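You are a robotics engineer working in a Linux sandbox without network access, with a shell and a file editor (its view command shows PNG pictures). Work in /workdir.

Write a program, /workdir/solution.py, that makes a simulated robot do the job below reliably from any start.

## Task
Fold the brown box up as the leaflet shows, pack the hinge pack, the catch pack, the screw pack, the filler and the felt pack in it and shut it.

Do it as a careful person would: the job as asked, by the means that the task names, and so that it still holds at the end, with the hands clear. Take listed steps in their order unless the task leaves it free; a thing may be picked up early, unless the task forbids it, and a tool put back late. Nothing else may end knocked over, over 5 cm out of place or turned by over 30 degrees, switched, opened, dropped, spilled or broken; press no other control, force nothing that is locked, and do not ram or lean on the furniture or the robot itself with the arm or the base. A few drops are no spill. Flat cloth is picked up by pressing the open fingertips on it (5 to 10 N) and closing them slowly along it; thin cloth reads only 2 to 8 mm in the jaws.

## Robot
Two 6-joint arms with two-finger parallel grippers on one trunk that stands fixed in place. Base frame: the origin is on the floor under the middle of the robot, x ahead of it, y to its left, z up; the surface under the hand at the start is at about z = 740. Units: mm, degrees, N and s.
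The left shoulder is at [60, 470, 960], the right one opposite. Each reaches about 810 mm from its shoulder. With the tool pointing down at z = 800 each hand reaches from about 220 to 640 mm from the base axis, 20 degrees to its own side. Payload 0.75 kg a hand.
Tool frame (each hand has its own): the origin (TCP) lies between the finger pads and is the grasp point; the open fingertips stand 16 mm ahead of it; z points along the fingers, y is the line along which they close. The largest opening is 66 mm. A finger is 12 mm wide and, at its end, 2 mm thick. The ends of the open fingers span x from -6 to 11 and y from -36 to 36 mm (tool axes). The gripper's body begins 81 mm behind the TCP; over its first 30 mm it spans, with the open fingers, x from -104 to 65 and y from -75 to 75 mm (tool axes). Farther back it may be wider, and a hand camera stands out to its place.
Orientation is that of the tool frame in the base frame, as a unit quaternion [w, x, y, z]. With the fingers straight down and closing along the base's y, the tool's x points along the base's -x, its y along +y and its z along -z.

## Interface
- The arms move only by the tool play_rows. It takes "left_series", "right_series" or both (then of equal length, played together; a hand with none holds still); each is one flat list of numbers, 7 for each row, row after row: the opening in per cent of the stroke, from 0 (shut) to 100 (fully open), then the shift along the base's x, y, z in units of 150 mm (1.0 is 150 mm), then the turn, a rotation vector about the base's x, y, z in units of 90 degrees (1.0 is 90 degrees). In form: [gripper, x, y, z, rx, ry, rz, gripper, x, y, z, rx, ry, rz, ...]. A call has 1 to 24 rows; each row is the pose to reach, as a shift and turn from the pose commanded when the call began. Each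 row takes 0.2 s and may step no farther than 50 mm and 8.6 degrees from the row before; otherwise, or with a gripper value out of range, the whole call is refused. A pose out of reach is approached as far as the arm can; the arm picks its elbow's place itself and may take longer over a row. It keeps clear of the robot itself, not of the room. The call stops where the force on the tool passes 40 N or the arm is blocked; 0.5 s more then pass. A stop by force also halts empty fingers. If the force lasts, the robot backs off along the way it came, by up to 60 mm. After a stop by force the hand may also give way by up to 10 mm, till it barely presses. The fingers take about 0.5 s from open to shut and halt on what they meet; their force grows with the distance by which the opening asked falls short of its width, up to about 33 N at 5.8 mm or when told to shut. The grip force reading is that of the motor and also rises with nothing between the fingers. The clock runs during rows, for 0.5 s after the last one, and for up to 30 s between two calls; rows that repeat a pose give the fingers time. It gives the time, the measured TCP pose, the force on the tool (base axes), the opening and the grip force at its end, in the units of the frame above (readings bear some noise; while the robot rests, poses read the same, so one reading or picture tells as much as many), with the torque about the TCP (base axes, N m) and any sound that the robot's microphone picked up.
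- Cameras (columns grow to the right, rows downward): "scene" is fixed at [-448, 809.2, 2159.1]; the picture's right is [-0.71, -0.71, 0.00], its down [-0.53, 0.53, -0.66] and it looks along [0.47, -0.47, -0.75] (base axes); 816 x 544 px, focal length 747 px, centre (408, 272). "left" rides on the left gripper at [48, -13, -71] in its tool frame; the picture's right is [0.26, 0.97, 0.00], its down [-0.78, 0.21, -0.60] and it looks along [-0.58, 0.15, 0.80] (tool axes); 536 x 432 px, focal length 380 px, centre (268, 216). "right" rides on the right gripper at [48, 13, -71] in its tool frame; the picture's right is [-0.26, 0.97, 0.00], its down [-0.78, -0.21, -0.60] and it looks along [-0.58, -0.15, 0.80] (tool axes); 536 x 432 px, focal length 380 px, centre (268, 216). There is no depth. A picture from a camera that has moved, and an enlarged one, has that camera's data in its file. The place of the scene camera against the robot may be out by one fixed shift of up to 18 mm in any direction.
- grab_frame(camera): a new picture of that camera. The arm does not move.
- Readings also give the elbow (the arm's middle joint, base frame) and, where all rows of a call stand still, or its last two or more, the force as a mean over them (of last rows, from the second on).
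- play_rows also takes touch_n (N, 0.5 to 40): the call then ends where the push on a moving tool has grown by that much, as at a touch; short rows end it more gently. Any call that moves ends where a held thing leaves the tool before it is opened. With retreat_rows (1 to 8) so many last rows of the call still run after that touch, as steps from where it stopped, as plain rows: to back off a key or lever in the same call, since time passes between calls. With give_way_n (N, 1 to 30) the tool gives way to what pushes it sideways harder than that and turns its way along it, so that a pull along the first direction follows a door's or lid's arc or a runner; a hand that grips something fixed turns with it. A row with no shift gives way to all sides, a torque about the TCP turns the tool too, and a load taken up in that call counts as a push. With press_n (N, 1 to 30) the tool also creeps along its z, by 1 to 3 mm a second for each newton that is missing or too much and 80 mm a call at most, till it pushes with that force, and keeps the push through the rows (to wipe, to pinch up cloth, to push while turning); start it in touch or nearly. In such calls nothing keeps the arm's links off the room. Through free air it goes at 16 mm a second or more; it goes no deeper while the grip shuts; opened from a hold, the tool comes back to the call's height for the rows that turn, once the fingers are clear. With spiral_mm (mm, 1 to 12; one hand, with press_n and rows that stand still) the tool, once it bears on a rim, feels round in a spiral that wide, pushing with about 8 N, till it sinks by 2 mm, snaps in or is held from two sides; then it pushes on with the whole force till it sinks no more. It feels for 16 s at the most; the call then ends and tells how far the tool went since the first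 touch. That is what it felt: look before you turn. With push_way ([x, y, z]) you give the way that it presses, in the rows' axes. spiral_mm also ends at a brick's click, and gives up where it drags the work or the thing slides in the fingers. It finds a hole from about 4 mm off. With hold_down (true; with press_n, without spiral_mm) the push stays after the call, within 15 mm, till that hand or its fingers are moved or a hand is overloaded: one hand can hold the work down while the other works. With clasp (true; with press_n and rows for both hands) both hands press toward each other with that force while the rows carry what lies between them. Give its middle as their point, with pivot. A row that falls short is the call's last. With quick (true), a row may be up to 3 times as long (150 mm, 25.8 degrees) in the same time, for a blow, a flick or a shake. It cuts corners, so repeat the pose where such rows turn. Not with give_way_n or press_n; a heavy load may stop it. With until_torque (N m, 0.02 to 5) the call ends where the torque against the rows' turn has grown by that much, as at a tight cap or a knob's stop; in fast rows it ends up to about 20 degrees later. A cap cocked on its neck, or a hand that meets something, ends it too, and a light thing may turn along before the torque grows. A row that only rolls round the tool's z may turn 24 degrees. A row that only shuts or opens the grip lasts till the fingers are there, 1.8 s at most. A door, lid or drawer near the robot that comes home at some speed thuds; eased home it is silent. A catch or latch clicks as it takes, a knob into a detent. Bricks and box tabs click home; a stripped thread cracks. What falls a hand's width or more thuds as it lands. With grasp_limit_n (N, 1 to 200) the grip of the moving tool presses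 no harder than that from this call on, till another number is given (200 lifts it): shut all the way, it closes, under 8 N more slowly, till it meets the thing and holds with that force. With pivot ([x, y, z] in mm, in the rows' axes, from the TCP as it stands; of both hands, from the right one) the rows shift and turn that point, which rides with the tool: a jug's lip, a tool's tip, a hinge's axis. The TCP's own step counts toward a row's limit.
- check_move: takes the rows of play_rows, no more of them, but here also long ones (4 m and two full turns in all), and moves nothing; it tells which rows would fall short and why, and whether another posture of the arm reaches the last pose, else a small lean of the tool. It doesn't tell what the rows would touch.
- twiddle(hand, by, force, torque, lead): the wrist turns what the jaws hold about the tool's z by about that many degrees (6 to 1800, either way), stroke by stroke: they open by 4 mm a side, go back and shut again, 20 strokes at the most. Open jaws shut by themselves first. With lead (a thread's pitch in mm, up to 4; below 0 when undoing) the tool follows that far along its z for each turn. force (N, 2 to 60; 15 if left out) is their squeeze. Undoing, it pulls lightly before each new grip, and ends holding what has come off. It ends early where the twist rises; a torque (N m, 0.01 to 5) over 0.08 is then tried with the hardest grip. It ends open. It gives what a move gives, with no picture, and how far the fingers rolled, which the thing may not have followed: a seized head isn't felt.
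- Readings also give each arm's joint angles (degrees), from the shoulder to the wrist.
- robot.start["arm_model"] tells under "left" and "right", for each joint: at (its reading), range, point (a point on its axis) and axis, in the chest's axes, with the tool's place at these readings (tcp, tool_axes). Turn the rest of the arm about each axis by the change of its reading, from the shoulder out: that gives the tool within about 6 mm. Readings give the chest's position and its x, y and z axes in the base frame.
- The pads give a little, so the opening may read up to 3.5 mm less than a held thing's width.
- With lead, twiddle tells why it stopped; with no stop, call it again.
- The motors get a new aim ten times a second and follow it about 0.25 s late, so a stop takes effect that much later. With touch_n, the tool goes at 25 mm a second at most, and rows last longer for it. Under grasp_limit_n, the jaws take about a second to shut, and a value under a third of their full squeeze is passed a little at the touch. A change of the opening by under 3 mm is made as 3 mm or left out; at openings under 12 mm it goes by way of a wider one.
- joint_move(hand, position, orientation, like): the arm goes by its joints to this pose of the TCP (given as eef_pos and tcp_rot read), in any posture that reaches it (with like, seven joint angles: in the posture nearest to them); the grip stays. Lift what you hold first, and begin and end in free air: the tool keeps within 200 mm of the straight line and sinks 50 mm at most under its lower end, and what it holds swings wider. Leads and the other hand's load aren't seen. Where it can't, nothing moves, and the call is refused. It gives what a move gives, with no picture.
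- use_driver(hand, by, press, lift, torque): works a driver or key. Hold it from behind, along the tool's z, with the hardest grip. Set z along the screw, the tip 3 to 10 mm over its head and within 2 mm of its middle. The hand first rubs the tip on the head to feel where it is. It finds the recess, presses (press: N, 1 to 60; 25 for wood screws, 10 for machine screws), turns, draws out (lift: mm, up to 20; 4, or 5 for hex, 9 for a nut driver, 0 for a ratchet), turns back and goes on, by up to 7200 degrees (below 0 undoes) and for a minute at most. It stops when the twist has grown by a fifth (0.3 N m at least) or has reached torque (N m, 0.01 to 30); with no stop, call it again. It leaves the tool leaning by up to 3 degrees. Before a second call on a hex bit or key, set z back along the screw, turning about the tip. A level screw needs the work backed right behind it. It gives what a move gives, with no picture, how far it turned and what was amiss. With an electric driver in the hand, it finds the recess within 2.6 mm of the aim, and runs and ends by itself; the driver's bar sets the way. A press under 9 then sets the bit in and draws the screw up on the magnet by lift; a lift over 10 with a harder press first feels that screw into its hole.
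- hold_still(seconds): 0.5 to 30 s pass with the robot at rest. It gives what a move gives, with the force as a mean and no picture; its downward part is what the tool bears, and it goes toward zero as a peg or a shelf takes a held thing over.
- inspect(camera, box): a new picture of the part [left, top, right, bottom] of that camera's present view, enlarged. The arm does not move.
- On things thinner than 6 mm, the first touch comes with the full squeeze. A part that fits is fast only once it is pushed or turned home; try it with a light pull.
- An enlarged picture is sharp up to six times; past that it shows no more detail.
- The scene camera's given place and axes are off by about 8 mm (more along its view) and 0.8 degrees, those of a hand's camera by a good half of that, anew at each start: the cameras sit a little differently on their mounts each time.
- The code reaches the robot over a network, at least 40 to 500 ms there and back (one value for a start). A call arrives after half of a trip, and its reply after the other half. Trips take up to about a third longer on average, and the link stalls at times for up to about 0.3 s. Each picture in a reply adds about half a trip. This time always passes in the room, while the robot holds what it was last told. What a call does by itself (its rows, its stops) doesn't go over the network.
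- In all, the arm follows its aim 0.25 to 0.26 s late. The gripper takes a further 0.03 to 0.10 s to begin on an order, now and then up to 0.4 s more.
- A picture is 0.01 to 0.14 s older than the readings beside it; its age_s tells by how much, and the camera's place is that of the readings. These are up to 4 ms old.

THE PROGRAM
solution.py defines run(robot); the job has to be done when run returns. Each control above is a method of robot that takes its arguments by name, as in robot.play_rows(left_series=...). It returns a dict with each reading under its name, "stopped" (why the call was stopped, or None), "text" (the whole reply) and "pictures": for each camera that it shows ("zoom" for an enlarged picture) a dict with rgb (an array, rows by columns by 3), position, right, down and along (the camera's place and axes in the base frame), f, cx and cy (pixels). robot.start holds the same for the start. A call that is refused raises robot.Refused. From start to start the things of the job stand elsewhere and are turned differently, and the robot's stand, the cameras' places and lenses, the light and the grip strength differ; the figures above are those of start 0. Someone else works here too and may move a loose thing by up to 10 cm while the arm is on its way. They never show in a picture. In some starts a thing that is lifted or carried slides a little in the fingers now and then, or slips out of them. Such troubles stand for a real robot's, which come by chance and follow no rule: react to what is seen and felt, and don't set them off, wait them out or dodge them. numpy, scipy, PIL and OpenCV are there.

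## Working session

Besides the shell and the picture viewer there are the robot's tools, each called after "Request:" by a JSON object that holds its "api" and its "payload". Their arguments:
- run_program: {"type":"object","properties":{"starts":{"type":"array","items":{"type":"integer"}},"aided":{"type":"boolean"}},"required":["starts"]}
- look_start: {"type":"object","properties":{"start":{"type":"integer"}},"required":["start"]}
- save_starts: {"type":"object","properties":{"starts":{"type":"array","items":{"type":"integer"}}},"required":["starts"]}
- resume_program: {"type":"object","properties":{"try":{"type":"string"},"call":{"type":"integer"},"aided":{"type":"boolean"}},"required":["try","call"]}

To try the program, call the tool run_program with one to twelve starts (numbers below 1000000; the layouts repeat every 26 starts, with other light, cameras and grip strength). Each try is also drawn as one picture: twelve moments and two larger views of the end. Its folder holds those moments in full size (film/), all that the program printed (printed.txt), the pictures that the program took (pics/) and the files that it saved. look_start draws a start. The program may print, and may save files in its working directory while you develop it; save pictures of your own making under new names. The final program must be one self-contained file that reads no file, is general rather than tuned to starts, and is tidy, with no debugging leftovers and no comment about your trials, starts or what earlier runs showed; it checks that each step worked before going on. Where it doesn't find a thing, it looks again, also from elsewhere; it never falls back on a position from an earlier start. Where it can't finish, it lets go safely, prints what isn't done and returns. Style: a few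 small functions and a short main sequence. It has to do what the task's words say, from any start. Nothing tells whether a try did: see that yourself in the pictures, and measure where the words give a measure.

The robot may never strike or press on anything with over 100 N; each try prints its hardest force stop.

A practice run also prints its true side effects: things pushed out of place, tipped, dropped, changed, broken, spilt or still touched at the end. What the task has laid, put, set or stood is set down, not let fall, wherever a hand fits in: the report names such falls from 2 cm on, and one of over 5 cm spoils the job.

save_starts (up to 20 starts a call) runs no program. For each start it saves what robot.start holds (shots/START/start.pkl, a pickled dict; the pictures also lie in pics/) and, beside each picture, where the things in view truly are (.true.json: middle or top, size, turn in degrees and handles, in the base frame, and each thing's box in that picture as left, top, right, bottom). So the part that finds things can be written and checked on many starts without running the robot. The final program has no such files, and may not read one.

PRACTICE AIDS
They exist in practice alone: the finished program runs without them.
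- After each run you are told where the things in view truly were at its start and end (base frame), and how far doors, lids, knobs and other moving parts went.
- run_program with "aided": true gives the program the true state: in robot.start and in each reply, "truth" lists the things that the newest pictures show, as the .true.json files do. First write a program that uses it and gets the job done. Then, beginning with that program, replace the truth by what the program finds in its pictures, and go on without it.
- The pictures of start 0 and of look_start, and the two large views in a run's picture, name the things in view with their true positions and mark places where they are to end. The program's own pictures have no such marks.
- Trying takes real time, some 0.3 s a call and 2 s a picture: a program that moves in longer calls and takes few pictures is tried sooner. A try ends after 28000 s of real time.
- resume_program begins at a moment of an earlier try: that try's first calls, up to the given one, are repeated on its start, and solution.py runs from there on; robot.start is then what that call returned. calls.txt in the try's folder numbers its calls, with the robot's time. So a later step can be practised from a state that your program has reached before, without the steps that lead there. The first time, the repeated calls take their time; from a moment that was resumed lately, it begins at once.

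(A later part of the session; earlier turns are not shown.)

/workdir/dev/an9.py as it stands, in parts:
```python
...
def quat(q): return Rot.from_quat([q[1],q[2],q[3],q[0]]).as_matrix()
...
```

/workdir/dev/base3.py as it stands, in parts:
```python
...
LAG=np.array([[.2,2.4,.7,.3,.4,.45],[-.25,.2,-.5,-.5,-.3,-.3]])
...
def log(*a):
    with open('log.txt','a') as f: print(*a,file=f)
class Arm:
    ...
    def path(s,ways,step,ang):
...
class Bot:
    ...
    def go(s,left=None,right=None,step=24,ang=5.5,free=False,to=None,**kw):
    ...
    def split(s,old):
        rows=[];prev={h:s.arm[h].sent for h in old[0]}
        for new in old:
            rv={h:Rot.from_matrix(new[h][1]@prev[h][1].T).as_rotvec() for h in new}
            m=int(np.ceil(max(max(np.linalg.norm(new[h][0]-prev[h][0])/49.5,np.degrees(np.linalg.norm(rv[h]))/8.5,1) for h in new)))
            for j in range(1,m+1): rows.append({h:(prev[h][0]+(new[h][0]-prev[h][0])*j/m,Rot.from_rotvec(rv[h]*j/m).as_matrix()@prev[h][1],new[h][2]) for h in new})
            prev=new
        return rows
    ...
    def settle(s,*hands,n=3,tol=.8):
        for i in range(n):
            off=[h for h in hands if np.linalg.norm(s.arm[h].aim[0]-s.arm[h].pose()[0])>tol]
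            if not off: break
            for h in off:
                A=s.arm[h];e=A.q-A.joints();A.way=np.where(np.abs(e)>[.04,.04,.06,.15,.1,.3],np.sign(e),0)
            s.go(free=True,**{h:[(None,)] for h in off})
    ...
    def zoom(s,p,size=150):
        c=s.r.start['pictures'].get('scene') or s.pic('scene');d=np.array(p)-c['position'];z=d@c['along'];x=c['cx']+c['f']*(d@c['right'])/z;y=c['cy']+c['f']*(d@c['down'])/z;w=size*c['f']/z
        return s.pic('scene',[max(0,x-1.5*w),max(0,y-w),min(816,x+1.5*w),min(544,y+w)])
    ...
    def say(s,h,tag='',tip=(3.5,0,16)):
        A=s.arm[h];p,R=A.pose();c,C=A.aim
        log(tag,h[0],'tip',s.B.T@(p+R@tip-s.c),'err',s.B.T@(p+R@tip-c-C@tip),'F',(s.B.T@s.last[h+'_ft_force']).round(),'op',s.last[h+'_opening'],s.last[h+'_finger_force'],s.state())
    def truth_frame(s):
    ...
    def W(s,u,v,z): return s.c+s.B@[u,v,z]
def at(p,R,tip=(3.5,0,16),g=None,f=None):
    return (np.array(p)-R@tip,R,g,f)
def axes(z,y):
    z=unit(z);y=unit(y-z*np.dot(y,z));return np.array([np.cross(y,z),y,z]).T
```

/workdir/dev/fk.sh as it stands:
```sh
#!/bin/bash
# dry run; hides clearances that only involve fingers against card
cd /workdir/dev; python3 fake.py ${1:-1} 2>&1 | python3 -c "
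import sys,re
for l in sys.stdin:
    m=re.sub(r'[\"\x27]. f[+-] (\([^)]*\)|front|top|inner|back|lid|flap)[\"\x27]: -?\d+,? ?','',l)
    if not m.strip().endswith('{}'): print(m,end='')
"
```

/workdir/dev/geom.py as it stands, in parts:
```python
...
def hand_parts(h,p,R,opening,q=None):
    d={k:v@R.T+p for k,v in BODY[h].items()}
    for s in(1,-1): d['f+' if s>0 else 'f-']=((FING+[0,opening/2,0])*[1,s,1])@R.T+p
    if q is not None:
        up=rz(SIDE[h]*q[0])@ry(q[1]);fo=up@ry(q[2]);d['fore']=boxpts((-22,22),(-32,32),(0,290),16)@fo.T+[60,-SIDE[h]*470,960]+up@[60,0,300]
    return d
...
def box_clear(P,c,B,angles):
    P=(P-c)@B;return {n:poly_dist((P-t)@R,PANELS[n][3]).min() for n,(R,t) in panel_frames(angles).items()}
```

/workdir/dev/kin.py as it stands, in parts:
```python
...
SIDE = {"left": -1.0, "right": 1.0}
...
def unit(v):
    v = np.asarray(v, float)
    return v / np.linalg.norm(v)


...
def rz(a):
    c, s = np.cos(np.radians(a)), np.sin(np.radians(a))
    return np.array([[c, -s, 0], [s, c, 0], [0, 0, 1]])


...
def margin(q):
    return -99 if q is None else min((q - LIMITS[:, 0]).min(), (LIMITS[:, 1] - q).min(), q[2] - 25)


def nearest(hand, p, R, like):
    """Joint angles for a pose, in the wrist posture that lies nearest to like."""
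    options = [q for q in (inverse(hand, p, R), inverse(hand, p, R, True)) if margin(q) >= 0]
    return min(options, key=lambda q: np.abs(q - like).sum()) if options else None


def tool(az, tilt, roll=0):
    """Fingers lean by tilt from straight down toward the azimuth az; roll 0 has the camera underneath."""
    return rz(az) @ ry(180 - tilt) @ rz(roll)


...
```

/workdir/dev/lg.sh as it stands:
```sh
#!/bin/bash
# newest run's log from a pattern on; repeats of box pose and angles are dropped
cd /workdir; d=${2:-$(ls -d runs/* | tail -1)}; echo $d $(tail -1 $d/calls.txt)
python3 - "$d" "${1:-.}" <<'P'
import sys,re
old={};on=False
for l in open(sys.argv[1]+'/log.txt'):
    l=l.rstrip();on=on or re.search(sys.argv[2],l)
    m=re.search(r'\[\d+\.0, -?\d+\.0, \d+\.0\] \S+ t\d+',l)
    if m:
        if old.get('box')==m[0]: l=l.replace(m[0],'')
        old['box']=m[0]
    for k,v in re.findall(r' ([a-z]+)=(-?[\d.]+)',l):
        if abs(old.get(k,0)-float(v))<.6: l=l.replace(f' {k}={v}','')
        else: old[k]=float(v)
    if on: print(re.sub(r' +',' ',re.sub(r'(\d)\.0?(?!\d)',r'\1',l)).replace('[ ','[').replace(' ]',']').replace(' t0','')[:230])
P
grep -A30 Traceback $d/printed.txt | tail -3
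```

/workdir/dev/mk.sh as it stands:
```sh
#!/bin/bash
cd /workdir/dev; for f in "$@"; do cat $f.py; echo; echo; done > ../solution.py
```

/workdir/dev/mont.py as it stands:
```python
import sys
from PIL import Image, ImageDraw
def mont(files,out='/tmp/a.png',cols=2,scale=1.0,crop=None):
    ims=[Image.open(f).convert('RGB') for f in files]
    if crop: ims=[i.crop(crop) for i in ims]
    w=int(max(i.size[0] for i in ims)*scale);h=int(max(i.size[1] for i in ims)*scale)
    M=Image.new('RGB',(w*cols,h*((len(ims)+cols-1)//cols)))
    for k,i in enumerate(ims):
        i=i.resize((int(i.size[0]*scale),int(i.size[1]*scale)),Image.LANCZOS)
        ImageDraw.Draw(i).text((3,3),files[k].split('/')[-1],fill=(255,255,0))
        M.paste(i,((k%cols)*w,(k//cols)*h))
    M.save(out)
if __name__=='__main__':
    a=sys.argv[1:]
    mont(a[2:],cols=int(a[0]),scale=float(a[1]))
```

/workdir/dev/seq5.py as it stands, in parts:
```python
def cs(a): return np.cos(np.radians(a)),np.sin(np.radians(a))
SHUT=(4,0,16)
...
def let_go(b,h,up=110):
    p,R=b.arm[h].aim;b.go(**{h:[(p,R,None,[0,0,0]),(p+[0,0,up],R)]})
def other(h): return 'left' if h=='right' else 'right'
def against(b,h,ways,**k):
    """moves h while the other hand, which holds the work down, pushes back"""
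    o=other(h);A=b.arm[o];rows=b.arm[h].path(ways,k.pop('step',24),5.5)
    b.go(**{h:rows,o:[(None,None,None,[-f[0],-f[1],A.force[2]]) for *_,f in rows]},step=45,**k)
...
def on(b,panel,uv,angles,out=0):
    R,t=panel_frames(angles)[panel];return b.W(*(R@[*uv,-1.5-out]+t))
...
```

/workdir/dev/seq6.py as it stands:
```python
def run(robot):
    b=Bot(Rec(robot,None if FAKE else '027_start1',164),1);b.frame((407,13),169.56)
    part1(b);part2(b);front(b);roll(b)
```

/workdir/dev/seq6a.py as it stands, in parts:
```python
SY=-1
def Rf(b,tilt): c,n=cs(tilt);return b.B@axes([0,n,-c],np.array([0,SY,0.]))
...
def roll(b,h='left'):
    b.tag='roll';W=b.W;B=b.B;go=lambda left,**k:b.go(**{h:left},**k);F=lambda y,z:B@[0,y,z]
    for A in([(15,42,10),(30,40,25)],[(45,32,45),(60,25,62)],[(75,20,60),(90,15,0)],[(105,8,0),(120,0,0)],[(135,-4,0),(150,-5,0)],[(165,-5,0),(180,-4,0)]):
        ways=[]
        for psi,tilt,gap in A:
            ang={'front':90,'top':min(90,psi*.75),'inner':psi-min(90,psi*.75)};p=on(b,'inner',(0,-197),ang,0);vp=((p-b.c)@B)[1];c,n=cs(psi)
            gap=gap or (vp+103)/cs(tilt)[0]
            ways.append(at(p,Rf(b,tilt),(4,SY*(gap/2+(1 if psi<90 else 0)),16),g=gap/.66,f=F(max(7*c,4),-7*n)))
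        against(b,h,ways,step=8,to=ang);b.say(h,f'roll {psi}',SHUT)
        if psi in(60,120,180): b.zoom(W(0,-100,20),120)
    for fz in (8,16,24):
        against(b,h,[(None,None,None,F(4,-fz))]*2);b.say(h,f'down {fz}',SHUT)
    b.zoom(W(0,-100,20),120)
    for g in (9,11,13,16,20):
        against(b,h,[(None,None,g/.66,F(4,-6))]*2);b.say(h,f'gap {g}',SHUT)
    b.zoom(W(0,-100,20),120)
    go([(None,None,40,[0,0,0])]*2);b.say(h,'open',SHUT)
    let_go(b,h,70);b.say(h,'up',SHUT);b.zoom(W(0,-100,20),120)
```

```bash
cd /workdir; dev/lg.sh 'roll 180'; cd runs/028_start1/pics; ls | tail -4; python3 /workdir/dev/mont.py 2 1 $(ls *zoom.png | tail -3)
```

```text
runs/028_start1 178 351.0 s inspect
roll 180 l tip [-2.2 -96.8 27.7] err [-2.2 1.5 8.5] F [2 -4 -3] op 8.4 29.6 [417, -1, 742] 176 iw=110.9 wt=69.1 fw=90.4
down 8 l tip [-2.6 -96.5 28.3] err [-2.6 1.7 9.1] F [0 -3 -3] op 8.4 28.7 rs=88.3
down 16 l tip [-2.2 -96.6 26.9] err [-2.2 1.7 7.6] F [-0 -3 -1] op 8.4 29.5 [417, -2, 741] 176
down 24 l tip [-2.2 -96.5 26.9] err [-2.2 1.7 7.7] F [-2 -1 6] op 8.4 29.5 
ODD 341.2 ['stopped in row 4 (left hand): the held thing left the tool; the commanded pose is now the measured one']
gap 9 l tip [-0.9 -96.5 27.6] err [-0.9 1.7 8.4] F [1 -5 -2] op 8.4 33.2 [418, -2, 741] 175 iw=111.6 wt=68.4
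gap 11 l tip [-0.3 -96 28.3] err [-0.3 2.3 9] F [1 -3 -0] op 10.1 5.9 wt=66.7
gap 13 l tip [-0 -94.7 28.6] err [-0 3.6 9.4] F [1 -2 -2] op 12.6 4.8 wt=65.8 iw=107.7
gap 16 l tip [-0 -93.7 28.7] err [-0 4.5 9.5] F [-1 1 -1] op 16.4 2.7 iw=102.7 wt=64.9 fw=89.1
gap 20 l tip [0.4 -92.4 29.4] err [0.4 5.9 10.2] F [0 0 -0] op 19.3 2.3 iw=98.1 wt=64
open l tip [0.4 -91.5 30] err [0.4 6.7 10.8] F [1 1 -2] op 26.7 1.5 iw=93.6 wt=60.6 fw=87.9
up l tip [-2.8 -94.5 97.1] err [-2.8 3.7 7.9] F [-1 -1 -3] op 26.2 0 iw=66.5 wt=43.2 fw=51.8 rfe=86 ls=87.7
215_zoom.json
215_zoom.png
218_zoom.json
218_zoom.png
```

View /tmp/a.png

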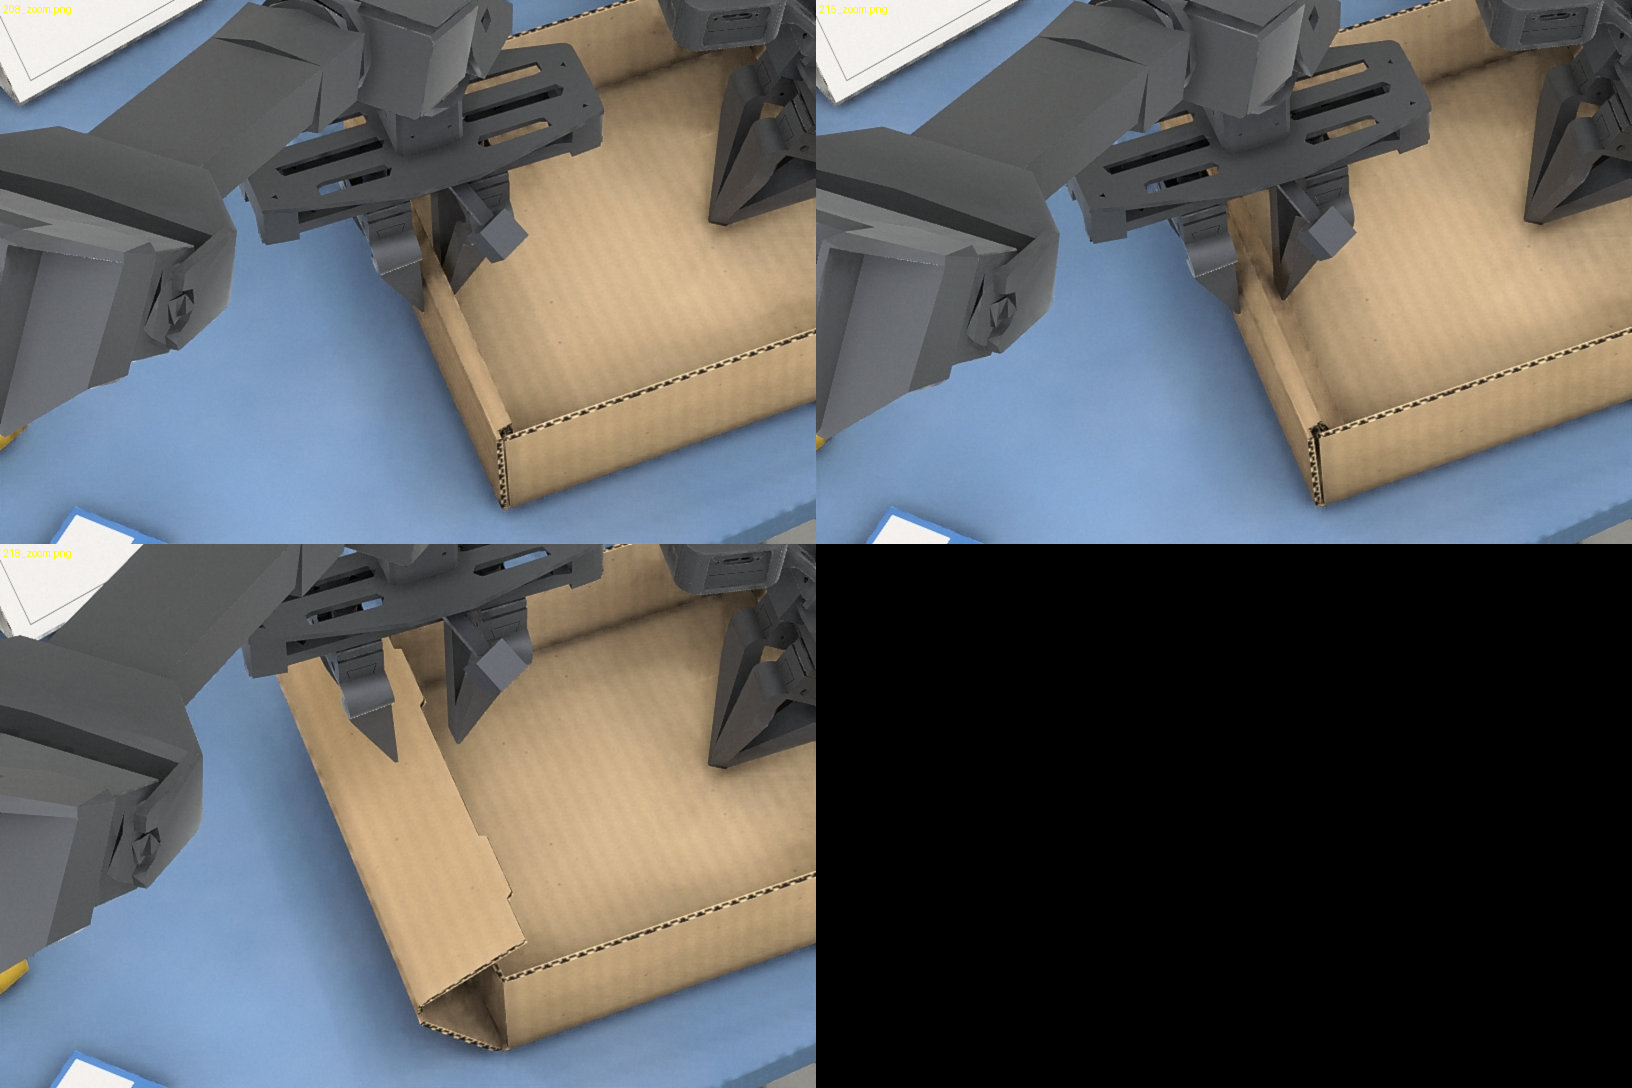

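```bash
cd /workdir/dev; python3 - <<'P'
s=open('seq6a.py').read()
i=s.index("    for fz in (8,16,24):")
s=s[:i]+'''    b.tag='press';b.truth_frame()
    go([(None,None,0,[0,0,0])]);let_go(b,'right',80)
    c,n=cs(35);R=B@axes([0,-n,-c],np.array([0,-SR,0.]));t=(4,0,16);U=62*SU
    b.go(right=[at(W(U,-40,110),R,t),at(W(U,-96,68),R,t)],free=True);b.settle('right');b.say('right','over',t)
    b.go(right=[at(W(U,-96,58),R,t,f=[0,0,-5])],step=4);b.say('right','on',t)
    go([(None,None,9.5/.66)]*3);b.say(h,'loose',SHUT)
    for fz in (10,18,26,34):
        b.go(right=[(None,None,None,[0,0,-fz])]*2,left=[(None,)]);b.say('right',f'down {fz}',t)
    b.zoom(W(0,-100,20),120)
    for g in (0,12,16,20):
        b.go(right=[(None,)],left=[(None,None,g/.66)]*3);b.say(h,f'gap {g}',SHUT)
    go([(None,None,40,[0,0,0])]*2);b.say(h,'open',SHUT)
    let_go(b,h,70);b.say(h,'up',SHUT);b.zoom(W(0,-100,20),120)
    let_go(b,'right',50);b.say(h,'up',SHUT);b.zoom(W(0,-100,20),120)
SR=1;SU=1
'''
open('seq6a.py','w').write(s)
P
for sr in 1 -1; do for su in 1 -1; do sed -i "s/^SR=.*/SR=$sr;SU=$su/" seq6a.py; ./mk.sh kin box base3 rec seq5 seq6a seq6; echo $sr $su; ./fk.sh | grep -A30 press | cut -c1-250| head -8; done; done
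```

```text
1 1
146 press {'hands': -13}
147 press {'hands': -14}
148 press {'hands': -14}
149 press {'hands': -14}
150 press {'hands': -14}
151 press {'hands': -14}
152 press {'hands': -14}
153 press {'hands': -14}
1 -1
UNREACHABLE press right [466.   81.8 821.1] [47.1 66.6 30.9 27.3 58.4 37.6]
146 press {'r joints': 8, 'hands': -13}
Traceback (most recent call last):
  File "/workdir/dev/fake.py", line 58, in <module>
    import os;os.makedirs('/tmp/fk',exist_ok=True);os.chdir('/tmp/fk');g['run'](f);print('fake ok',f.t,f.n)
                                                                       ~~~~~~~~^^^
  File "solution.py", line 397, in run
    part1(b);part2(b);front(b);roll(b)
-1 1
146 press {'hands': -13}
147 press {'hands': -14}
148 press {'hands': -13}
149 press {'hands': -13}
150 press {'hands': -13}
151 press {'hands': -13}
152 press {'hands': -13}
153 press {'hands': -13}
-1 -1
146 press {'r joints': 3, 'hands': -14}
147 press {'r joints': 2, 'hands': -14}
148 press {'hands': -14}
149 press {'r joints': 2, 'hands': -14}
150 press {'r joints': 2, 'hands': -14}
JOINTS 150 right [  47.6   69.6   31.8   25.1   60.3 -139.4] None
JOINTS 150 right [  47.6   69.6   31.8   25.1   60.3 -139.4] None
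151 press {'r joints': 2, 'hands': -14}
```

```bash
cd /workdir/dev; cat > srch.py <<'P'
from geom import *
np.set_printoptions(suppress=True,precision=1,linewidth=200)
def cs(a): return np.cos(np.radians(a)),np.sin(np.radians(a))
def axes(z,y):
    z=unit(z);y=unit(y-z*np.dot(y,z));return np.array([np.cross(y,z),y,z]).T
def at(p,R,tip=(4,0,16)): return np.array(p)-R@tip,R
def parts(h,p,R,op):
    q=nearest(h,p,R,np.array([30,20,80,0,70,30]))
    if q is None: return None,None
    return hand_parts(h,p,R,op,q),q
def clear(P,c,B,ang,other=None,fingers=False):
    low={}
    for k,X in P.items():
        if k in('f+','f-') and not fingers: continue
        low[k+' table']=X[:,2].min()-740;low[k+' plat']=np.hypot(np.maximum(X[:,0]-170,0),np.maximum(X[:,2]-833,0)).min()-10
        for n,d in box_clear(X,c,B,ang).items(): low[f'{k} {n}']=d
    if other:
        T=cKDTree(np.vstack(list(other.values())))
        for k,X in P.items(): low[k+' hands']=T.query(X)[0].min()-15
    k=min(low,key=low.get);return low[k],k
UP={('side',1):90,('side',-1):90,'front':90,'top':90,'inner':90,**{('ear',s,t):90 for s in(1,-1) for t in(1,-1)}}
P
cat > /tmp/s1.py <<'P'
import sys;sys.path.insert(0,'/workdir/dev')
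from srch import *
c=np.array([417,-1,740.]);B=rz(176);W=lambda *a:c+B@a
RL=B@axes([0,cs(-4)[1],-1],np.array([0,-1,0.]));L,q=parts('left',*at(W(-2,-97,27),RL),9);print(q,B.T@RL)
res=[]
for U in(-75,-60,45,60,75):
  for az in range(30,151,15):
    for tilt in(20,30,40,50):
      for roll in range(-180,180,30):
        R=tool(az,tilt,roll);P,q=parts('right',*at(W(U,-96,58),R),0)
        if P is None or margin(q)<6: continue
        d,k=clear(P,c,B,UP,L);res.append((round(d),tilt,U,az,roll,k,round(margin(q))))
for t in(20,30,40,50): print(sorted([r for r in res if r[1]==t],reverse=True)[:5])
P
time python3 /tmp/s1.py
```

```text
[46.6 49.  66.5 -3.2 67.2 43.9] [[ 1.  -0.  -0. ]
 [-0.  -1.  -0.1]
 [ 0.   0.1 -1. ]]
[(-4, 20, 75, 30, -150, 'f+ hands', 12), (-7, 20, 75, 30, -120, 'f- hands', 12), (-8, 20, 75, 45, -120, 'f- hands', 15), (-9, 20, 75, 30, 150, 'f+ hands', 7), (-9, 20, 75, 30, -60, 'rail hands', 11)]
[(4, 30, 75, 30, -150, 'cam hands', 18), (1, 30, 75, 30, -60, 'f- hands', 17), (-1, 30, 75, 30, -120, 'f- hands', 18), (-2, 30, 75, 45, -120, 'f- hands', 21), (-3, 30, 75, 45, -150, 'f+ hands', 21)]
[(9, 40, 75, 30, 120, 'f+ hands', 21), (9, 40, 75, 30, -60, 'f- hands', 20), (7, 40, 75, 30, -120, 'f- hands', 20), (6, 40, 75, 45, -150, 'big plat', 24), (6, 40, 75, 30, 150, 'f+ hands', 21)]
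[(17, 50, 75, 30, 120, 'f+ hands', 22), (17, 50, 75, 30, 30, 'f- hands', 21), (17, 50, 75, 30, -60, 'f- hands', 21), (13, 50, 75, 30, 150, 'f+ hands', 21), (12, 50, 75, 30, -30, 'f- hands', 21)]
real	0m26.915s
user	0m26.943s
sys	0m0.156s
```

```bash
cd /workdir/dev; python3 - <<'P'
s=open('seq6a.py').read()
s=s.replace("c,n=cs(35);R=B@axes([0,-n,-c],np.array([0,-SR,0.]));t=(4,0,16);U=62*SU","R=tool(33,45,-60);t=(4,0,16);U=72")
s=s.replace("b.go(right=[at(W(U,-40,110),R,t),at(W(U,-96,68),R,t)],free=True)","b.go(right=[at(W(U+10,20,120),R,t),at(W(U+15,-80,100),R,t),at(W(U,-96,68),R,t)],free=True)")
open('seq6a.py','w').write(s)
P
./mk.sh kin box base3 rec seq5 seq6a seq6; ./fk.sh | grep -A30 press | cut -c1-250| head -8
```

```text
146 press {'hands': 4}
147 press {'hands': 5}
148 press {'hands': 7}
149 press {'hands': 7}
150 press {'hands': 7}
151 press {'hands': 7}
152 press {'hands': 7}
153 press {'hands': 7}
```

Request:
{"api": "resume_program", "payload": {"try": "027_start1", "call": 164, "aided": true}}

```text
start 1: the program ran to its end; ended at 365 s after 24 calls; force stops 0; side effects: none; picture: runs/029_start1/film.png
truly, at the start (base frame, mm): brown box middle [407.0, 13.0, 741.0], turned 170.0 degrees; hinge pack middle [354.0, 287.0, 750.0], turned 129.0 degrees; brown box inside top [407.0, 12.0, 743.0], turned 170.0 degrees; catch pack middle [364.0, -473.0, 750.0], turned -135.0 degrees; screw pack middle [477.0, 304.0, 750.0], turned -156.0 degrees; filler middle [455.0, -459.0, 750.0], turned 169.0 degrees; felt pack middle [325.0, -393.0, 749.0], turned 177.0 degrees; brown box lid middle [361.0, -234.0, 741.0], turned to 0.0 degrees (shut 90.0, open 0.0); brown box right side middle [281.0, 37.0, 741.0], turned to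 0.0 degrees (shut 90.0, open 0.0); brown box right lid wing middle [245.0, -216.0, 741.0], turned to 0.0 degrees (shut 90.0, open 0.0); brown box right front ear middle [304.0, 162.0, 741.0], turned to -0.0 degrees (shut 90.0, open 0.0); brown box back wall middle [384.0, -113.0, 741.0], turned to -0.0 degrees (shut 90.0, open 0.0); brown box lid flap middle [340.0, -350.0, 741.0], turned to 0.0 degrees (shut 90.0, open 0.0); brown box left lid wing middle [477.0, -259.0, 741.0], turned to 0.0 degrees (shut 90.0, open 0.0); brown box right back ear middle [258.0, -89.0, 741.0], turned to 0.0 degrees (shut 90.0, open 0.0); brown box front wall middle [430.0, 139.0, 741.0], turned to -0.0 degrees (shut 90.0, open 0.0)
truly, at the end (base frame, mm): brown box middle [411.0, 6.0, 741.0], turned 173.0 degrees; hinge pack middle [354.0, 287.0, 750.0], turned 129.0 degrees; catch pack middle [364.0, -473.0, 750.0], turned -135.0 degrees; screw pack middle [477.0, 304.0, 750.0], turned -156.0 degrees; filler middle [455.0, -459.0, 750.0], turned 169.0 degrees; felt pack middle [328.0, -409.0, 749.0], turned 176.0 degrees; brown box inner wall middle [425.0, 114.0, 798.0], turned to 66.8 degrees (shut 90.0, open 0.0); brown box wall top middle [428.0, 139.0, 787.0], turned to 43.2 degrees (shut 90.0, open 0.0); brown box front wall middle [426.0, 123.0, 762.0], turned to 51.8 degrees (shut 90.0, open 0.0); brown box right front ear middle [351.0, 114.0, 769.0], turned to 85.4 degrees (shut 90.0, open 0.0); brown box right side middle [310.0, 18.0, 768.0], turned to 87.6 degrees (shut 90.0, open 0.0); brown box left side middle [513.0, -6.0, 768.0], turned to 87.7 degrees (shut 90.0, open 0.0); brown box right back ear middle [327.0, -85.0, 769.0], turned to 85.3 degrees (shut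 90.0, open 0.0); brown box left back ear middle [472.0, -102.0, 769.0], turned to 87.5 degrees (shut 90.0, open 0.0); brown box back wall middle [396.0, -122.0, 741.0], turned to 0.0 degrees (shut 90.0, open 0.0); leaflet middle [770.0, 34.0, 873.0], turned -78.0 degrees
truly, parts that move: brown box lid turns from 90 (shut) to 0 (open) degrees: 0 at the start, 0 to 0 on the way, 0 at the end; brown box right side turns from 90 (shut) to 0 (open) degrees: 0 at the start, 0 to 88.4 on the way, 87.6 at the end; brown box right lid wing turns from 90 (shut) to 0 (open) degrees: 0 at the start, 0 to 0.2 on the way, 0.2 at the end; brown box right front ear turns from 90 (shut) to 0 (open) degrees: -0 at the start, -0 to 90 on the way, 85.4 at the end; brown box back wall turns from 90 (shut) to 0 (open) degrees: -0 at the start, -0 to 0.6 on the way, 0 at the end; brown box lid flap turns from 90 (shut) to 0 (open) degrees: 0 at the start, 0 to 0 on the way, 0 at the end; brown box left lid wing turns from 90 (shut) to 0 (open) degrees: 0 at the start, 0 to 0 on the way, 0 at the end; brown box right back ear turns from 90 (shut) to 0 (open) degrees: 0 at the start, 0 to 85.5 on the way, 85.3 at the end
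```

```bash
cd /workdir; dev/lg.sh 'roll 180'; cd $(ls -d runs/* | tail -1)/pics; python3 /workdir/dev/mont.py 3 .6 $(ls *zoom.png | tail -3)
```

```text
runs/029_start1 188 365.0 s inspect
roll 180 l tip [-2.2 -96.8 27.7] err [-2.2 1.5 8.5] F [2 -4 -3] op 8.4 29.6 [417, -1, 742] 176 iw=110.9 wt=69.1 fw=90.4
over r tip [74.2 -95.6 66.4] err [2.2 0.4 -1.6] F [-1 -2 -2] op 0 26 [417, -2, 743] 176 t1 iw=112.1 wt=67.9 rs=88.3 bw=0.6
on r tip [72.9 -95.9 60.9] err [0.9 0.1 2.9] F [2 2 6] op 0 25.8 [418, -1, 743] 176 t1
loose l tip [2.3 -99.3 29.8] err [-3.7 0.6 10.6] F [1 -2 -4] op 9.2 11.6 [413, -1, 742] 173 wt=66.9 iw=113
down 10 r tip [72.8 -93.7 54.7] err [0.8 2.3 -3.3] F [0 2 12] op 0 25.5 [412, -1, 742] 172 wt=69.3 iw=109.2
ODD 348.8 ['stopped in row 3 (left hand): the held thing left the tool; the commanded pose is now the measured one']
ODD 350 ['stopped in row 1 (left hand): the held thing left the tool; the commanded pose is now the measured one']
down 18 r tip [74.3 -88.6 43.1] err [2.3 7.4 -14.9] F [-0 0 9] op 0 25.7 [413, -2, 742] 172 t1 iw=111.2 lbe=87.6
down 26 r tip [74.3 -88.4 43] err [2.3 7.6 -15] F [-3 -2 15] op 0 25.9 [412, -2, 743] 172 t1
down 34 r tip [74.2 -88.2 43.1] err [2.2 7.8 -14.9] F [-5 -10 20] op 0 25.6 
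gap 0 l tip [4.5 -97.1 31.9] err [-1.5 2.8 12.6] F [1 -0 -0] op 8.8 27.8 
gap 12 l tip [4.5 -97.3 32.7] err [-1.5 2.6 13.5] F [4 -3 0] op 11.1 5.6 [413, -2, 743] 173 t1 wt=65.9
gap 16 l tip [4.7 -95.5 32.8] err [-1.3 4.4 13.6] F [2 0 -0] op 16.6 1.3 wt=64.7 iw=102.3 fw=89.1
gap 20 l tip [4 -95.4 33.3] err [-2.1 4.5 14.1] F [0 3 -0] op 19.7 0.7 wt=62.9 iw=100.6 rs=87.5
open l tip [3.5 -95.8 33.6] err [-2.6 4.1 14.3] F [-2 1 -2] op 26.9 0 [413, -2, 744] 173 t1 iw=98.6
up l tip [3.2 -96.1 97.1] err [-2.8 3.8 7.8] F [-1 -0 -2] op 26.9 0 
up l tip [2.5 -96.1 98.9] err [-3.6 3.9 9.6] F [-2 1 -2] op 26.9 0 [411, 6, 741] 173 iw=66.8 wt=43.2 fw=51.8 ls=87.7
```

```bash
cd /workdir/dev; cat an9.py; cat > /tmp/s2.py <<'P'
import sys;sys.path.insert(0,'/workdir/dev')
import pickle,numpy as np
from kin import *
np.set_printoptions(suppress=True,precision=1,linewidth=220)
def load(run):
    f=open(f'/workdir/runs/{run}/rec.pkl','rb');o=[pickle.load(f)]
    while True:
        try:o.append(pickle.load(f))
        except EOFError: return o
C=load('029_start1');quat=lambda q:Rot.from_quat(np.roll(q,-1)).as_matrix()
cmd={}
for i,(n,k,r) in enumerate(C[1:],1):
    if n=='joint_move': cmd[k['hand']]=(np.array(k['position']),quat(k['orientation']))
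    if n=='play_rows':
        for h in SIDE:
            if k.get(h+'_series'):
                x=np.reshape(k[h+'_series'],(-1,7));j=-1
                if r['stopped']: j=int(r['stopped'].split()[3])-1
                cmd[h]=(cmd[h][0]+150*x[j,1:4],Rot.from_rotvec(x[j,4:]*np.pi/2).as_matrix()@cmd[h][1])
        if i>=150:
            print(i,'rows',len(x),'STOP' if r['stopped'] else '    ',*[f"{h[0]} cmd-meas {cmd[h][0]-r[h+'_eef_pos']} {np.degrees(Rot.from_matrix(cmd[h][1]@quat(r[h+'_tcp_rot']).T).as_rotvec())} z {r[h+'_eef_pos'][2]} F {r[h+'_ft_force']}" for h in SIDE],r['left_opening'])
        if r['stopped'] and len(sys.argv)>1:
            for h in SIDE: cmd[h]=(np.array(r[h+'_eef_pos']),quat(r[h+'_tcp_rot']))
P
python3 /tmp/s2.py 1
```

```text
import sys,pickle;sys.path.insert(0,'/workdir/dev')
from kin import *
np.set_printoptions(suppress=True,precision=2,linewidth=200)
def quat(q): return Rot.from_quat([q[1],q[2],q[3],q[0]]).as_matrix()
def calls(run):
    f=open(f'/workdir/runs/{run}/rec.pkl','rb');s=pickle.load(f);out=[]
    while 1:
        try: out.append(pickle.load(f))
        except EOFError: return s,out
J=lambda r,h:np.array(r[h+'_joint angles'])[[0,1,3,4,5,6]]
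def series(run):
    """per call and hand: commanded joints per row, joints before and after"""
    s,C=calls(run);sent={h:(np.array(s[h+'_eef_pos']),quat(s[h+'_tcp_rot'])) for h in SIDE};last=s;out=[]
    for i,(n,k,r) in enumerate(C):
        if isinstance(r,str) or 'left_eef_pos' not in r: continue
        for h in SIDE:
            rows=[]
            if n=='play_rows' and k.get(h+'_series'):
                p0,R0=sent[h]
                for x in np.reshape(k[h+'_series'],(-1,7)): sent[h]=(p0+150*x[1:4],Rot.from_rotvec(x[4:]*np.pi/2).as_matrix()@R0);rows.append(sent[h])
            elif n=='joint_move' and k['hand']==h: sent[h]=(np.array(k['position']),quat(k['orientation']));rows=[sent[h]]
            else: rows=[sent[h]]
            Q=[nearest(h,p-[-.3,-.3*SIDE[h],.5],R,J(r,h)) for p,R in rows]
            if any(q is None for q in Q): continue
            out.append(dict(i=i+1,h=h,n=n,moved=bool(k.get(h+'_series')),cmd=np.array(Q),q0=J(last,h),q=J(r,h),F=np.array(r[h+'_ft_force']),t=r['clock']))
        last=r
    return out
if __name__=='__main__':
    for d in series(sys.argv[1]):
        if d['h']==sys.argv[2] and d['moved'] and int(sys.argv[3])<=d['i']<=int(sys.argv[4]):
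            c=d['cmd'];v=c[-1]-c[max(-len(c),-2)]
            print(d['i'],len(c),'q',d['q'].round(0),'e',(d['q']-c[-1]).round(1),'v',v.round(1),'dq',(d['q']-d['q0']).round(1),d['F'].round())
150 rows 6      l cmd-meas [  3.3 -11.4  21.9] [-1.4 -2.2 -0.9] z 819.8 F [-1.6, 7.7, 0.8] r cmd-meas [ -9.6  -7.9 -22.7] [-2.3  1.7  0.6] z 757.7 F [-3.1, -5.1, 25.8] 0.0
151 rows 6      l cmd-meas [ 5.1 -7.6 25.2] [-1.5 -2.7 -0.4] z 853.3 F [0.2, 2.3, -3.1] r cmd-meas [ -9.6  -7.3 -22.4] [-2.   1.5  0.8] z 757.8 F [-1.8, -3.7, 23.6] 0.0
152 rows 4      l cmd-meas [ 2.9 -4.9  5.4] [-0.4 -0.6 -0.2] z 859.3 F [-2.8, 4.2, 0.9] r cmd-meas [ -9.7  -7.3 -22.3] [-2.   1.5  0.8] z 757.8 F [-2.1, -3.6, 22.6] 0.0
153 rows 4      l cmd-meas [ 0.2 -3.5 -0.2] [ 0.1 -0.4 -0.4] z 848.9 F [-2.0, 3.8, 6.0] r cmd-meas [-10.5  -5.  -20.7] [-1.8  1.5  0.7] z 757.8 F [-2.5, -8.2, 22.2] 25.2
154 rows 4      l cmd-meas [-0.1  0.2 -2.2] [ 0.6 -0.3 -0.4] z 828.0 F [-3.3, 0.3, 5.6] r cmd-meas [-10.1  -6.4 -21.6] [-2.   1.4  0.9] z 757.8 F [0.1, -1.7, 23.8] 62.8
156 rows 4      l cmd-meas [-0.5 -3.6 -1.1] [ 0.1 -0.1 -0.4] z 813.0 F [-4.7, 5.2, 7.5] r cmd-meas [-10.1  -6.3 -21.6] [-2.   1.4  0.9] z 757.8 F [-0.9, -1.6, 22.4] 45.8
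157 rows 4      l cmd-meas [-1.5 -5.1 -1.7] [ 0.1 -0.  -0.3] z 798.1 F [-4.5, 7.6, 9.2] r cmd-meas [-10.2  -6.3 -21.5] [-1.9  1.5  0.9] z 757.7 F [1.4, -0.8, 22.6] 39.9
159 rows 2 STOP l cmd-meas [-1.8 -6.1  1.5] [-0.7 -0.3 -0.1] z 782.8 F [0.9, 0.0, 3.6] r cmd-meas [-10.1  -6.7 -21.5] [-2.1  1.5  0.8] z 757.7 F [-2.2, -4.3, 7.1] 26.9
160 rows 1      l cmd-meas [-1.3 -6.   1.4] [-0.6 -0.4 -0.3] z 782.9 F [-1.2, 3.3, -0.7] r cmd-meas [ -9.9  -5.9 -21.6] [-1.8  1.6  0.9] z 757.8 F [1.6, 2.0, 13.4] 26.7
161 rows 2 STOP l cmd-meas [ 2.  -6.9 15.6] [-1.6 -1.2  0.1] z 784.2 F [1.4, 0.2, 3.2] r cmd-meas [-10.8  -5.4 -21.5] [-1.8  1.8  0.8] z 757.7 F [-0.9, -1.4, 3.5] 12.2
162 rows 1 STOP l cmd-meas [ 1.3 -8.2 15.3] [-1.6 -1.2  0.2] z 784.5 F [2.0, 0.1, -0.7] r cmd-meas [-11.   -5.5 -21.6] [-2.   1.8  0.6] z 757.8 F [-0.9, -2.2, 3.9] 8.4
163 rows 1      l cmd-meas [ 2.  -7.7 14.8] [-1.7 -1.3  0.2] z 785.0 F [-1.6, 4.2, -3.3] r cmd-meas [-11.1  -5.2 -21.8] [-1.8  1.6  0.8] z 758.0 F [0.4, -1.8, 15.4] 8.4
165 rows 1      l cmd-meas [ 2.8 -3.7 13.5] [-1.  -1.   0.5] z 784.8 F [4.4, -2.8, 0.2] r cmd-meas [-11.  -5. -22.] [-1.8  1.6  0.9] z 758.2 F [0.2, -0.7, 11.8] 8.4
166 rows 11      l cmd-meas [ 3.  -3.4 13.1] [-0.8 -1.   0.4] z 785.2 F [2.0, -3.0, -0.7] r cmd-meas [ 1.1  2.6 17.2] [ 1.2 -1.3  0.4] z 841.9 F [-1.1, 0.1, -2.7] 8.4
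167 rows 15      l cmd-meas [ 3.1 -3.2 12.2] [-0.7 -0.9  0.4] z 786.1 F [2.6, -1.9, 0.5] r cmd-meas [-0.5  2.  -3.2] [ 0.4  0.3 -0.5] z 829.3 F [-1.1, -4.5, 0.5] 8.4
168 rows 1      l cmd-meas [ 3.1 -3.1 12. ] [-0.7 -0.9  0.4] z 786.3 F [2.9, -2.1, 0.3] r cmd-meas [-3.2 -0.4 -4.9] [ 0.   0.6 -0.7] z 818.3 F [-0.1, -3.0, 1.5] 8.4
169 rows 1      l cmd-meas [ 3.1 -3.1 11.8] [-0.7 -0.9  0.4] z 786.5 F [2.8, -1.7, -0.3] r cmd-meas [-3.7  4.5 21.5] [ 2.1 -0.5 -0.7] z 817.5 F [1.9, 4.0, -2.4] 8.4
170 rows 1      l cmd-meas [ 3.1 -3.  11.7] [-0.7 -0.9  0.4] z 786.6 F [1.8, -1.4, -0.4] r cmd-meas [-3.5  4.7 22.1] [ 2.2 -0.2 -0.4] z 818.0 F [1.6, 2.3, -2.2] 8.4
171 rows 3      l cmd-meas [ 2.2 -3.8 11.5] [-0.8 -0.6  0.4] z 786.8 F [2.6, -0.3, 0.1] r cmd-meas [ -5.6  -4.3 -17.6] [-1.   1.2 -0.7] z 812.7 F [-1.9, -1.6, 6.4] 8.4
172 rows 3      l cmd-meas [ 1.6 -4.6 11.2] [-0.8 -0.7  0.3] z 787.1 F [-0.6, 2.2, -4.0] r cmd-meas [ -5.6  -2.3 -12.1] [-0.6  1.1 -0.7] z 807.2 F [0.1, -0.2, 4.8] 9.2
173 rows 3      l cmd-meas [ 2.2 -3.8 10.4] [-1.  -0.7  0. ] z 787.9 F [0.5, 0.1, -0.9] r cmd-meas [ -6.7  -5.4 -19.5] [-1.2  1.5 -1.2] z 806.5 F [-0.3, -1.5, 11.5] 10.3
174 rows 3 STOP l cmd-meas [ 2.4 -3.2 10.2] [-0.8 -0.7  0.1] z 788.1 F [2.1, -0.6, 1.4] r cmd-meas [ -6.6  -6.8 -20.7] [-1.3  1.3 -1. ] z 795.0 F [-0.9, -3.1, 0.4] 11.5
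175 rows 1 STOP l cmd-meas [ 2.8 -2.3 10.2] [-0.7 -0.6  0.4] z 788.1 F [1.5, -2.3, 2.4] r cmd-meas [ -6.9  -6.4 -20.7] [-1.8  1.3 -0.5] z 795.0 F [0.0, -2.8, 0.2] 13.2
176 rows 1      l cmd-meas [ 3.7 -2.9  9.4] [-1.  -1.   0.8] z 788.9 F [-1.3, 1.8, -3.2] r cmd-meas [ -6.8  -6.1 -20.9] [-1.9  1.3 -0.2] z 795.2 F [0.3, -0.3, 9.4] 8.8
177 rows 3      l cmd-meas [ 3.7 -2.8  9.4] [-1.  -1.1  0.8] z 788.9 F [-1.1, 1.3, -2.9] r cmd-meas [ -8.8 -11.6 -33.4] [-3.   1.7 -0.4] z 795.2 F [3.5, 1.8, 14.9] 8.8
178 rows 3      l cmd-meas [ 3.8 -2.7  9.3] [-0.8 -1.1  0.8] z 789.0 F [-0.2, -0.2, -2.3] r cmd-meas [-10.8 -17.3 -45.8] [-4.1  2.6 -1. ] z 795.2 F [6.2, 9.4, 20.2] 8.8
180 rows 3      l cmd-meas [ 3.9 -2.5  9.1] [-0.7 -1.1  0.8] z 789.2 F [-1.3, 0.6, -0.3] r cmd-meas [-10.7 -17.2 -45.6] [-4.1  2.6 -1.1] z 795.0 F [4.1, 6.9, 20.8] 8.8
181 rows 3      l cmd-meas [ 3.9 -2.7  8.3] [-1.  -1.1  0.3] z 790.0 F [-3.8, 3.0, 0.2] r cmd-meas [-10.5 -17.1 -45.5] [-4.   2.5 -1.1] z 794.9 F [5.0, 5.7, 22.2] 11.1
182 rows 3      l cmd-meas [ 4.2 -1.   8.1] [-0.6 -1.1  0.1] z 790.2 F [-2.2, -0.3, -0.3] r cmd-meas [-10.3 -17.  -45.4] [-4.   2.5 -1.1] z 794.8 F [3.2, 5.9, 21.3] 16.6
183 rows 3      l cmd-meas [ 3.5 -0.9  7.6] [-0.5 -1.   0. ] z 790.7 F [-0.2, -2.6, -0.4] r cmd-meas [ -9.8 -16.7 -45.2] [-3.9  2.4 -1.1] z 794.6 F [2.5, 5.4, 21.4] 19.7
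184 rows 2      l cmd-meas [ 3.  -1.3  7.4] [-0.6 -0.7  0.1] z 790.9 F [2.1, -1.3, -1.7] r cmd-meas [-10.  -16.5 -45.3] [-4.3  2.3 -0.7] z 794.7 F [2.4, 3.4, 22.4] 26.9
185 rows 4      l cmd-meas [ 2.3 -1.4 17.6] [-1.2 -1.5 -0.1] z 854.4 F [0.7, 0.3, -2.0] r cmd-meas [ -9.9 -16.3 -45.2] [-4.3  2.3 -0.7] z 794.6 F [1.8, 2.9, 22.0] 26.9
187 rows 12      l cmd-meas [ 1.6 -1.3 15.8] [-1.1 -1.4 -0.1] z 856.2 F [1.4, -1.6, -2.3] r cmd-meas [-1.5  1.7 21.3] [ 2.  -0.6  0. ] z 867.2 F [-0.7, 0.0, -2.2] 26.9
```

```bash
cd /workdir/dev; python3 - <<'P'
s=open('seq6a.py').read()
s=s.replace(",[(165,-5,0),(180,-4,0)]):","):")
i=s.index("    b.tag='press'")
s=s[:i]+'''    log(b.arm[h].lag);b.arm[h].lag=LAG.copy()
    for psi in (156,162,168,174,180,184):
        ang={'front':90,'top':90,'inner':psi-90};p=on(b,'inner',(0,-197),ang,0);vp=((p-b.c)@B)[1];gap=vp+103
        against(b,h,[at(p,Rf(b,-2),(4,SY*gap/2,16),g=gap/.66,f=F(4,-7))]*2,step=8,to=ang);b.say(h,f'roll {psi}',SHUT)
    go([(None,None,0)]*3);b.say(h,'shut',SHUT)
    for g in (12,16,20):
        b.go(right=[(None,)],left=[(None,None,g/.66)]*3);b.say(h,f'gap {g}',SHUT)
    go([(None,None,40,[0,0,0])]*2);b.say(h,'open',SHUT)
    let_go(b,h,70);b.say(h,'up',SHUT);b.zoom(W(0,-100,20),120)
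'''
open('seq6a.py','w').write(s)
P
sed -i "s/'027_start1',164/'027_start1',160/" seq6.py;./mk.sh kin box base3 rec seq5 seq6a seq6; ./fk.sh | tail -3| cut -c1-250
```

```text
141 roll {'hands': 5}
142 roll {'hands': 7}
fake ok 324.0000000000003 155
```

Request:
{"api": "resume_program", "payload": {"try": "027_start1", "call": 160, "aided": true}}

```text
start 1: the program ran to its end; ended at 355 s after 17 calls; force stops 0; side effects: fit box is still touched; picture: runs/030_start1/film.png
truly, at the start (base frame, mm): brown box middle [407.0, 13.0, 741.0], turned 170.0 degrees; hinge pack middle [354.0, 287.0, 750.0], turned 129.0 degrees; brown box inside top [407.0, 12.0, 743.0], turned 170.0 degrees; catch pack middle [364.0, -473.0, 750.0], turned -135.0 degrees; screw pack middle [477.0, 304.0, 750.0], turned -156.0 degrees; filler middle [455.0, -459.0, 750.0], turned 169.0 degrees; felt pack middle [325.0, -393.0, 749.0], turned 177.0 degrees; brown box lid middle [361.0, -234.0, 741.0], turned to 0.0 degrees (shut 90.0, open 0.0); brown box right side middle [281.0, 37.0, 741.0], turned to 0.0 degrees (shut 90.0, open 0.0); brown box right lid wing middle [245.0, -216.0, 741.0], turned to 0.0 degrees (shut 90.0, open 0.0); brown box right front ear middle [304.0, 162.0, 741.0], turned to -0.0 degrees (shut 90.0, open 0.0); brown box back wall middle [384.0, -113.0, 741.0], turned to -0.0 degrees (shut 90.0, open 0.0); brown box lid flap middle [340.0, -350.0, 741.0], turned to 0.0 degrees (shut 90.0, open 0.0); brown box left lid wing middle [477.0, -259.0, 741.0], turned to 0.0 degrees (shut 90.0, open 0.0); brown box right back ear middle [258.0, -89.0, 741.0], turned to 0.0 degrees (shut 90.0, open 0.0); brown box front wall middle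 [430.0, 139.0, 741.0], turned to -0.0 degrees (shut 90.0, open 0.0)
truly, at the end (base frame, mm): brown box middle [416.0, -1.0, 741.0], turned 176.0 degrees; hinge pack middle [354.0, 287.0, 750.0], turned 129.0 degrees; brown box inside top [415.0, -3.0, 743.0], turned 176.0 degrees; catch pack middle [364.0, -473.0, 750.0], turned -135.0 degrees; screw pack middle [477.0, 304.0, 750.0], turned -156.0 degrees; filler middle [455.0, -459.0, 750.0], turned 169.0 degrees; felt pack middle [328.0, -409.0, 749.0], turned 176.0 degrees; brown box inner wall middle [423.0, 108.0, 799.0], turned to 65.0 degrees (shut 90.0, open 0.0); brown box wall top middle [425.0, 133.0, 787.0], turned to 43.7 degrees (shut 90.0, open 0.0); brown box back wall middle [406.0, -129.0, 741.0], turned to 0.1 degrees (shut 90.0, open 0.0); brown box left back ear middle [482.0, -105.0, 769.0], turned to 87.9 degrees (shut 90.0, open 0.0); brown box right back ear middle [336.0, -96.0, 769.0], turned to 85.5 degrees (shut 90.0, open 0.0); brown box front wall middle [424.0, 117.0, 762.0], turned to 51.7 degrees (shut 90.0, open 0.0); brown box left side middle [518.0, -8.0, 768.0], turned to 87.6 degrees (shut 90.0, open 0.0); brown box right side middle [313.0, 6.0, 768.0], turned to 88.3 degrees (shut 90.0, open 0.0); brown box right front ear middle [350.0, 104.0, 769.0], turned to 86.0 degrees (shut 90.0, open 0.0)
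truly, parts that move: brown box lid turns from 90 (shut) to 0 (open) degrees: 0 at the start, -0.2 to 0 on the way, -0.1 at the end; brown box right side turns from 90 (shut) to 0 (open) degrees: 0 at the start, 0 to 88.7 on the way, 88.3 at the end; brown box right lid wing turns from 90 (shut) to 0 (open) degrees: 0 at the start, 0 to 0 on the way, 0 at the end; brown box right front ear turns from 90 (shut) to 0 (open) degrees: -0 at the start, -0 to 90.6 on the way, 86 at the end; brown box back wall turns from 90 (shut) to 0 (open) degrees: -0 at the start, -0 to 0.2 on the way, 0.1 at the end; brown box lid flap turns from 90 (shut) to 0 (open) degrees: 0 at the start, 0 to 0 on the way, 0 at the end; brown box left lid wing turns from 90 (shut) to 0 (open) degrees: 0 at the start, 0 to 0 on the way, 0 at the end; brown box right back ear turns from 90 (shut) to 0 (open) degrees: 0 at the start, 0 to 85.6 on the way, 85.5 at the end
```

```bash
cd /workdir; dev/lg.sh 'roll 150'; cd $(ls -d runs/* | tail -1)/pics; python3 /workdir/dev/mont.py 3 .6 $(ls *zoom.png | tail -1)
```

```text
runs/030_start1 177 354.7 s inspect
roll 150 l tip [0.4 -90.7 25.7] err [0.4 -1.3 0.1] F [1 -3 -1] op 26.7 3.7 [416, 0, 741] 176 iw=77.4 wt=76.4 fw=89.4 lfe=89.9 rfe=89.6 ls=88.4
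[[0.1 2.4 0.6 0.1 0.4 0.1]
 [-0.1 0.2 -0.2 -0.4 0 -0.2]]
ODD 330.3 ['stopped in row 2 (left hand): the held thing left the tool; the commanded pose is now the measured one']
roll 156 l tip [-0.1 -91.3 25.8] err [-0.1 -0.3 2.8] F [-0 -3 -6] op 23.1 4.7 [416, 0, 742] 176 iw=81 rs=88.7
ODD 333 ['stopped in row 2 (left hand): the held thing left the tool; the commanded pose is now the measured one']
roll 162 l tip [-0.3 -92.3 26] err [-0.3 0.5 4.5] F [-0 -1 -4] op 20.4 4.7 [416, -1, 742] 176 iw=85.1
ODD 335.8 ['stopped in row 2 (left hand): the held thing left the tool; the commanded pose is now the measured one']
roll 168 l tip [-0.8 -93.7 26.1] err [-0.8 0.8 5.8] F [-3 -0 -2] op 15.5 10.4 [416, -1, 741] 176 iw=92.5 wt=75.5 fw=90.4
roll 174 l tip [-0.8 -94.2 26.2] err [-0.8 2.2 6.7] F [-4 1 3] op 14.5 9.2 iw=96.5 wt=73.3
ODD 339.9 ['stopped in row 2 (left hand): the held thing left the tool; the commanded pose is now the measured one']
roll 180 l tip [-1.2 -96.3 26.2] err [-1.2 2 7.2] F [-0 1 -0] op 9.7 9.8 iw=109.3 wt=68.8
roll 184 l tip [-1.2 -96.8 26.1] err [-1.2 2.7 7.1] F [-3 3 -1] op 8.4 17.7 iw=110.6 wt=69.5
shut l tip [-0.6 -97.1 26.1] err [-0.6 2.4 7.1] F [-3 2 -3] op 8.4 17.3 
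gap 12 l tip [0.2 -95.8 26.3] err [0.2 3.7 7.3] F [-3 3 0] op 12.2 1.7 iw=106.4 fw=89.6 wt=68.4
gap 16 l tip [0.3 -95.6 26.5] err [0.3 3.9 7.5] F [-2 4 -1] op 16.6 2.3 iw=102.9 wt=67.3
gap 20 l tip [0.4 -95.4 26.7] err [0.4 4.1 7.7] F [-2 4 -2] op 19.9 1.5 iw=100.2 fw=88.9 wt=66.4
open l tip [0.4 -95.6 27] err [0.4 3.9 8] F [-0 3 -2] op 26.5 1.7 iw=96.3 wt=64.6
up l tip [-3.1 -96.9 98.4] err [-3.1 2.6 9.4] F [0 -0 -2] op 26 0 iw=65 wt=43.7 fw=51.7 ls=87.7 rfe=86
```

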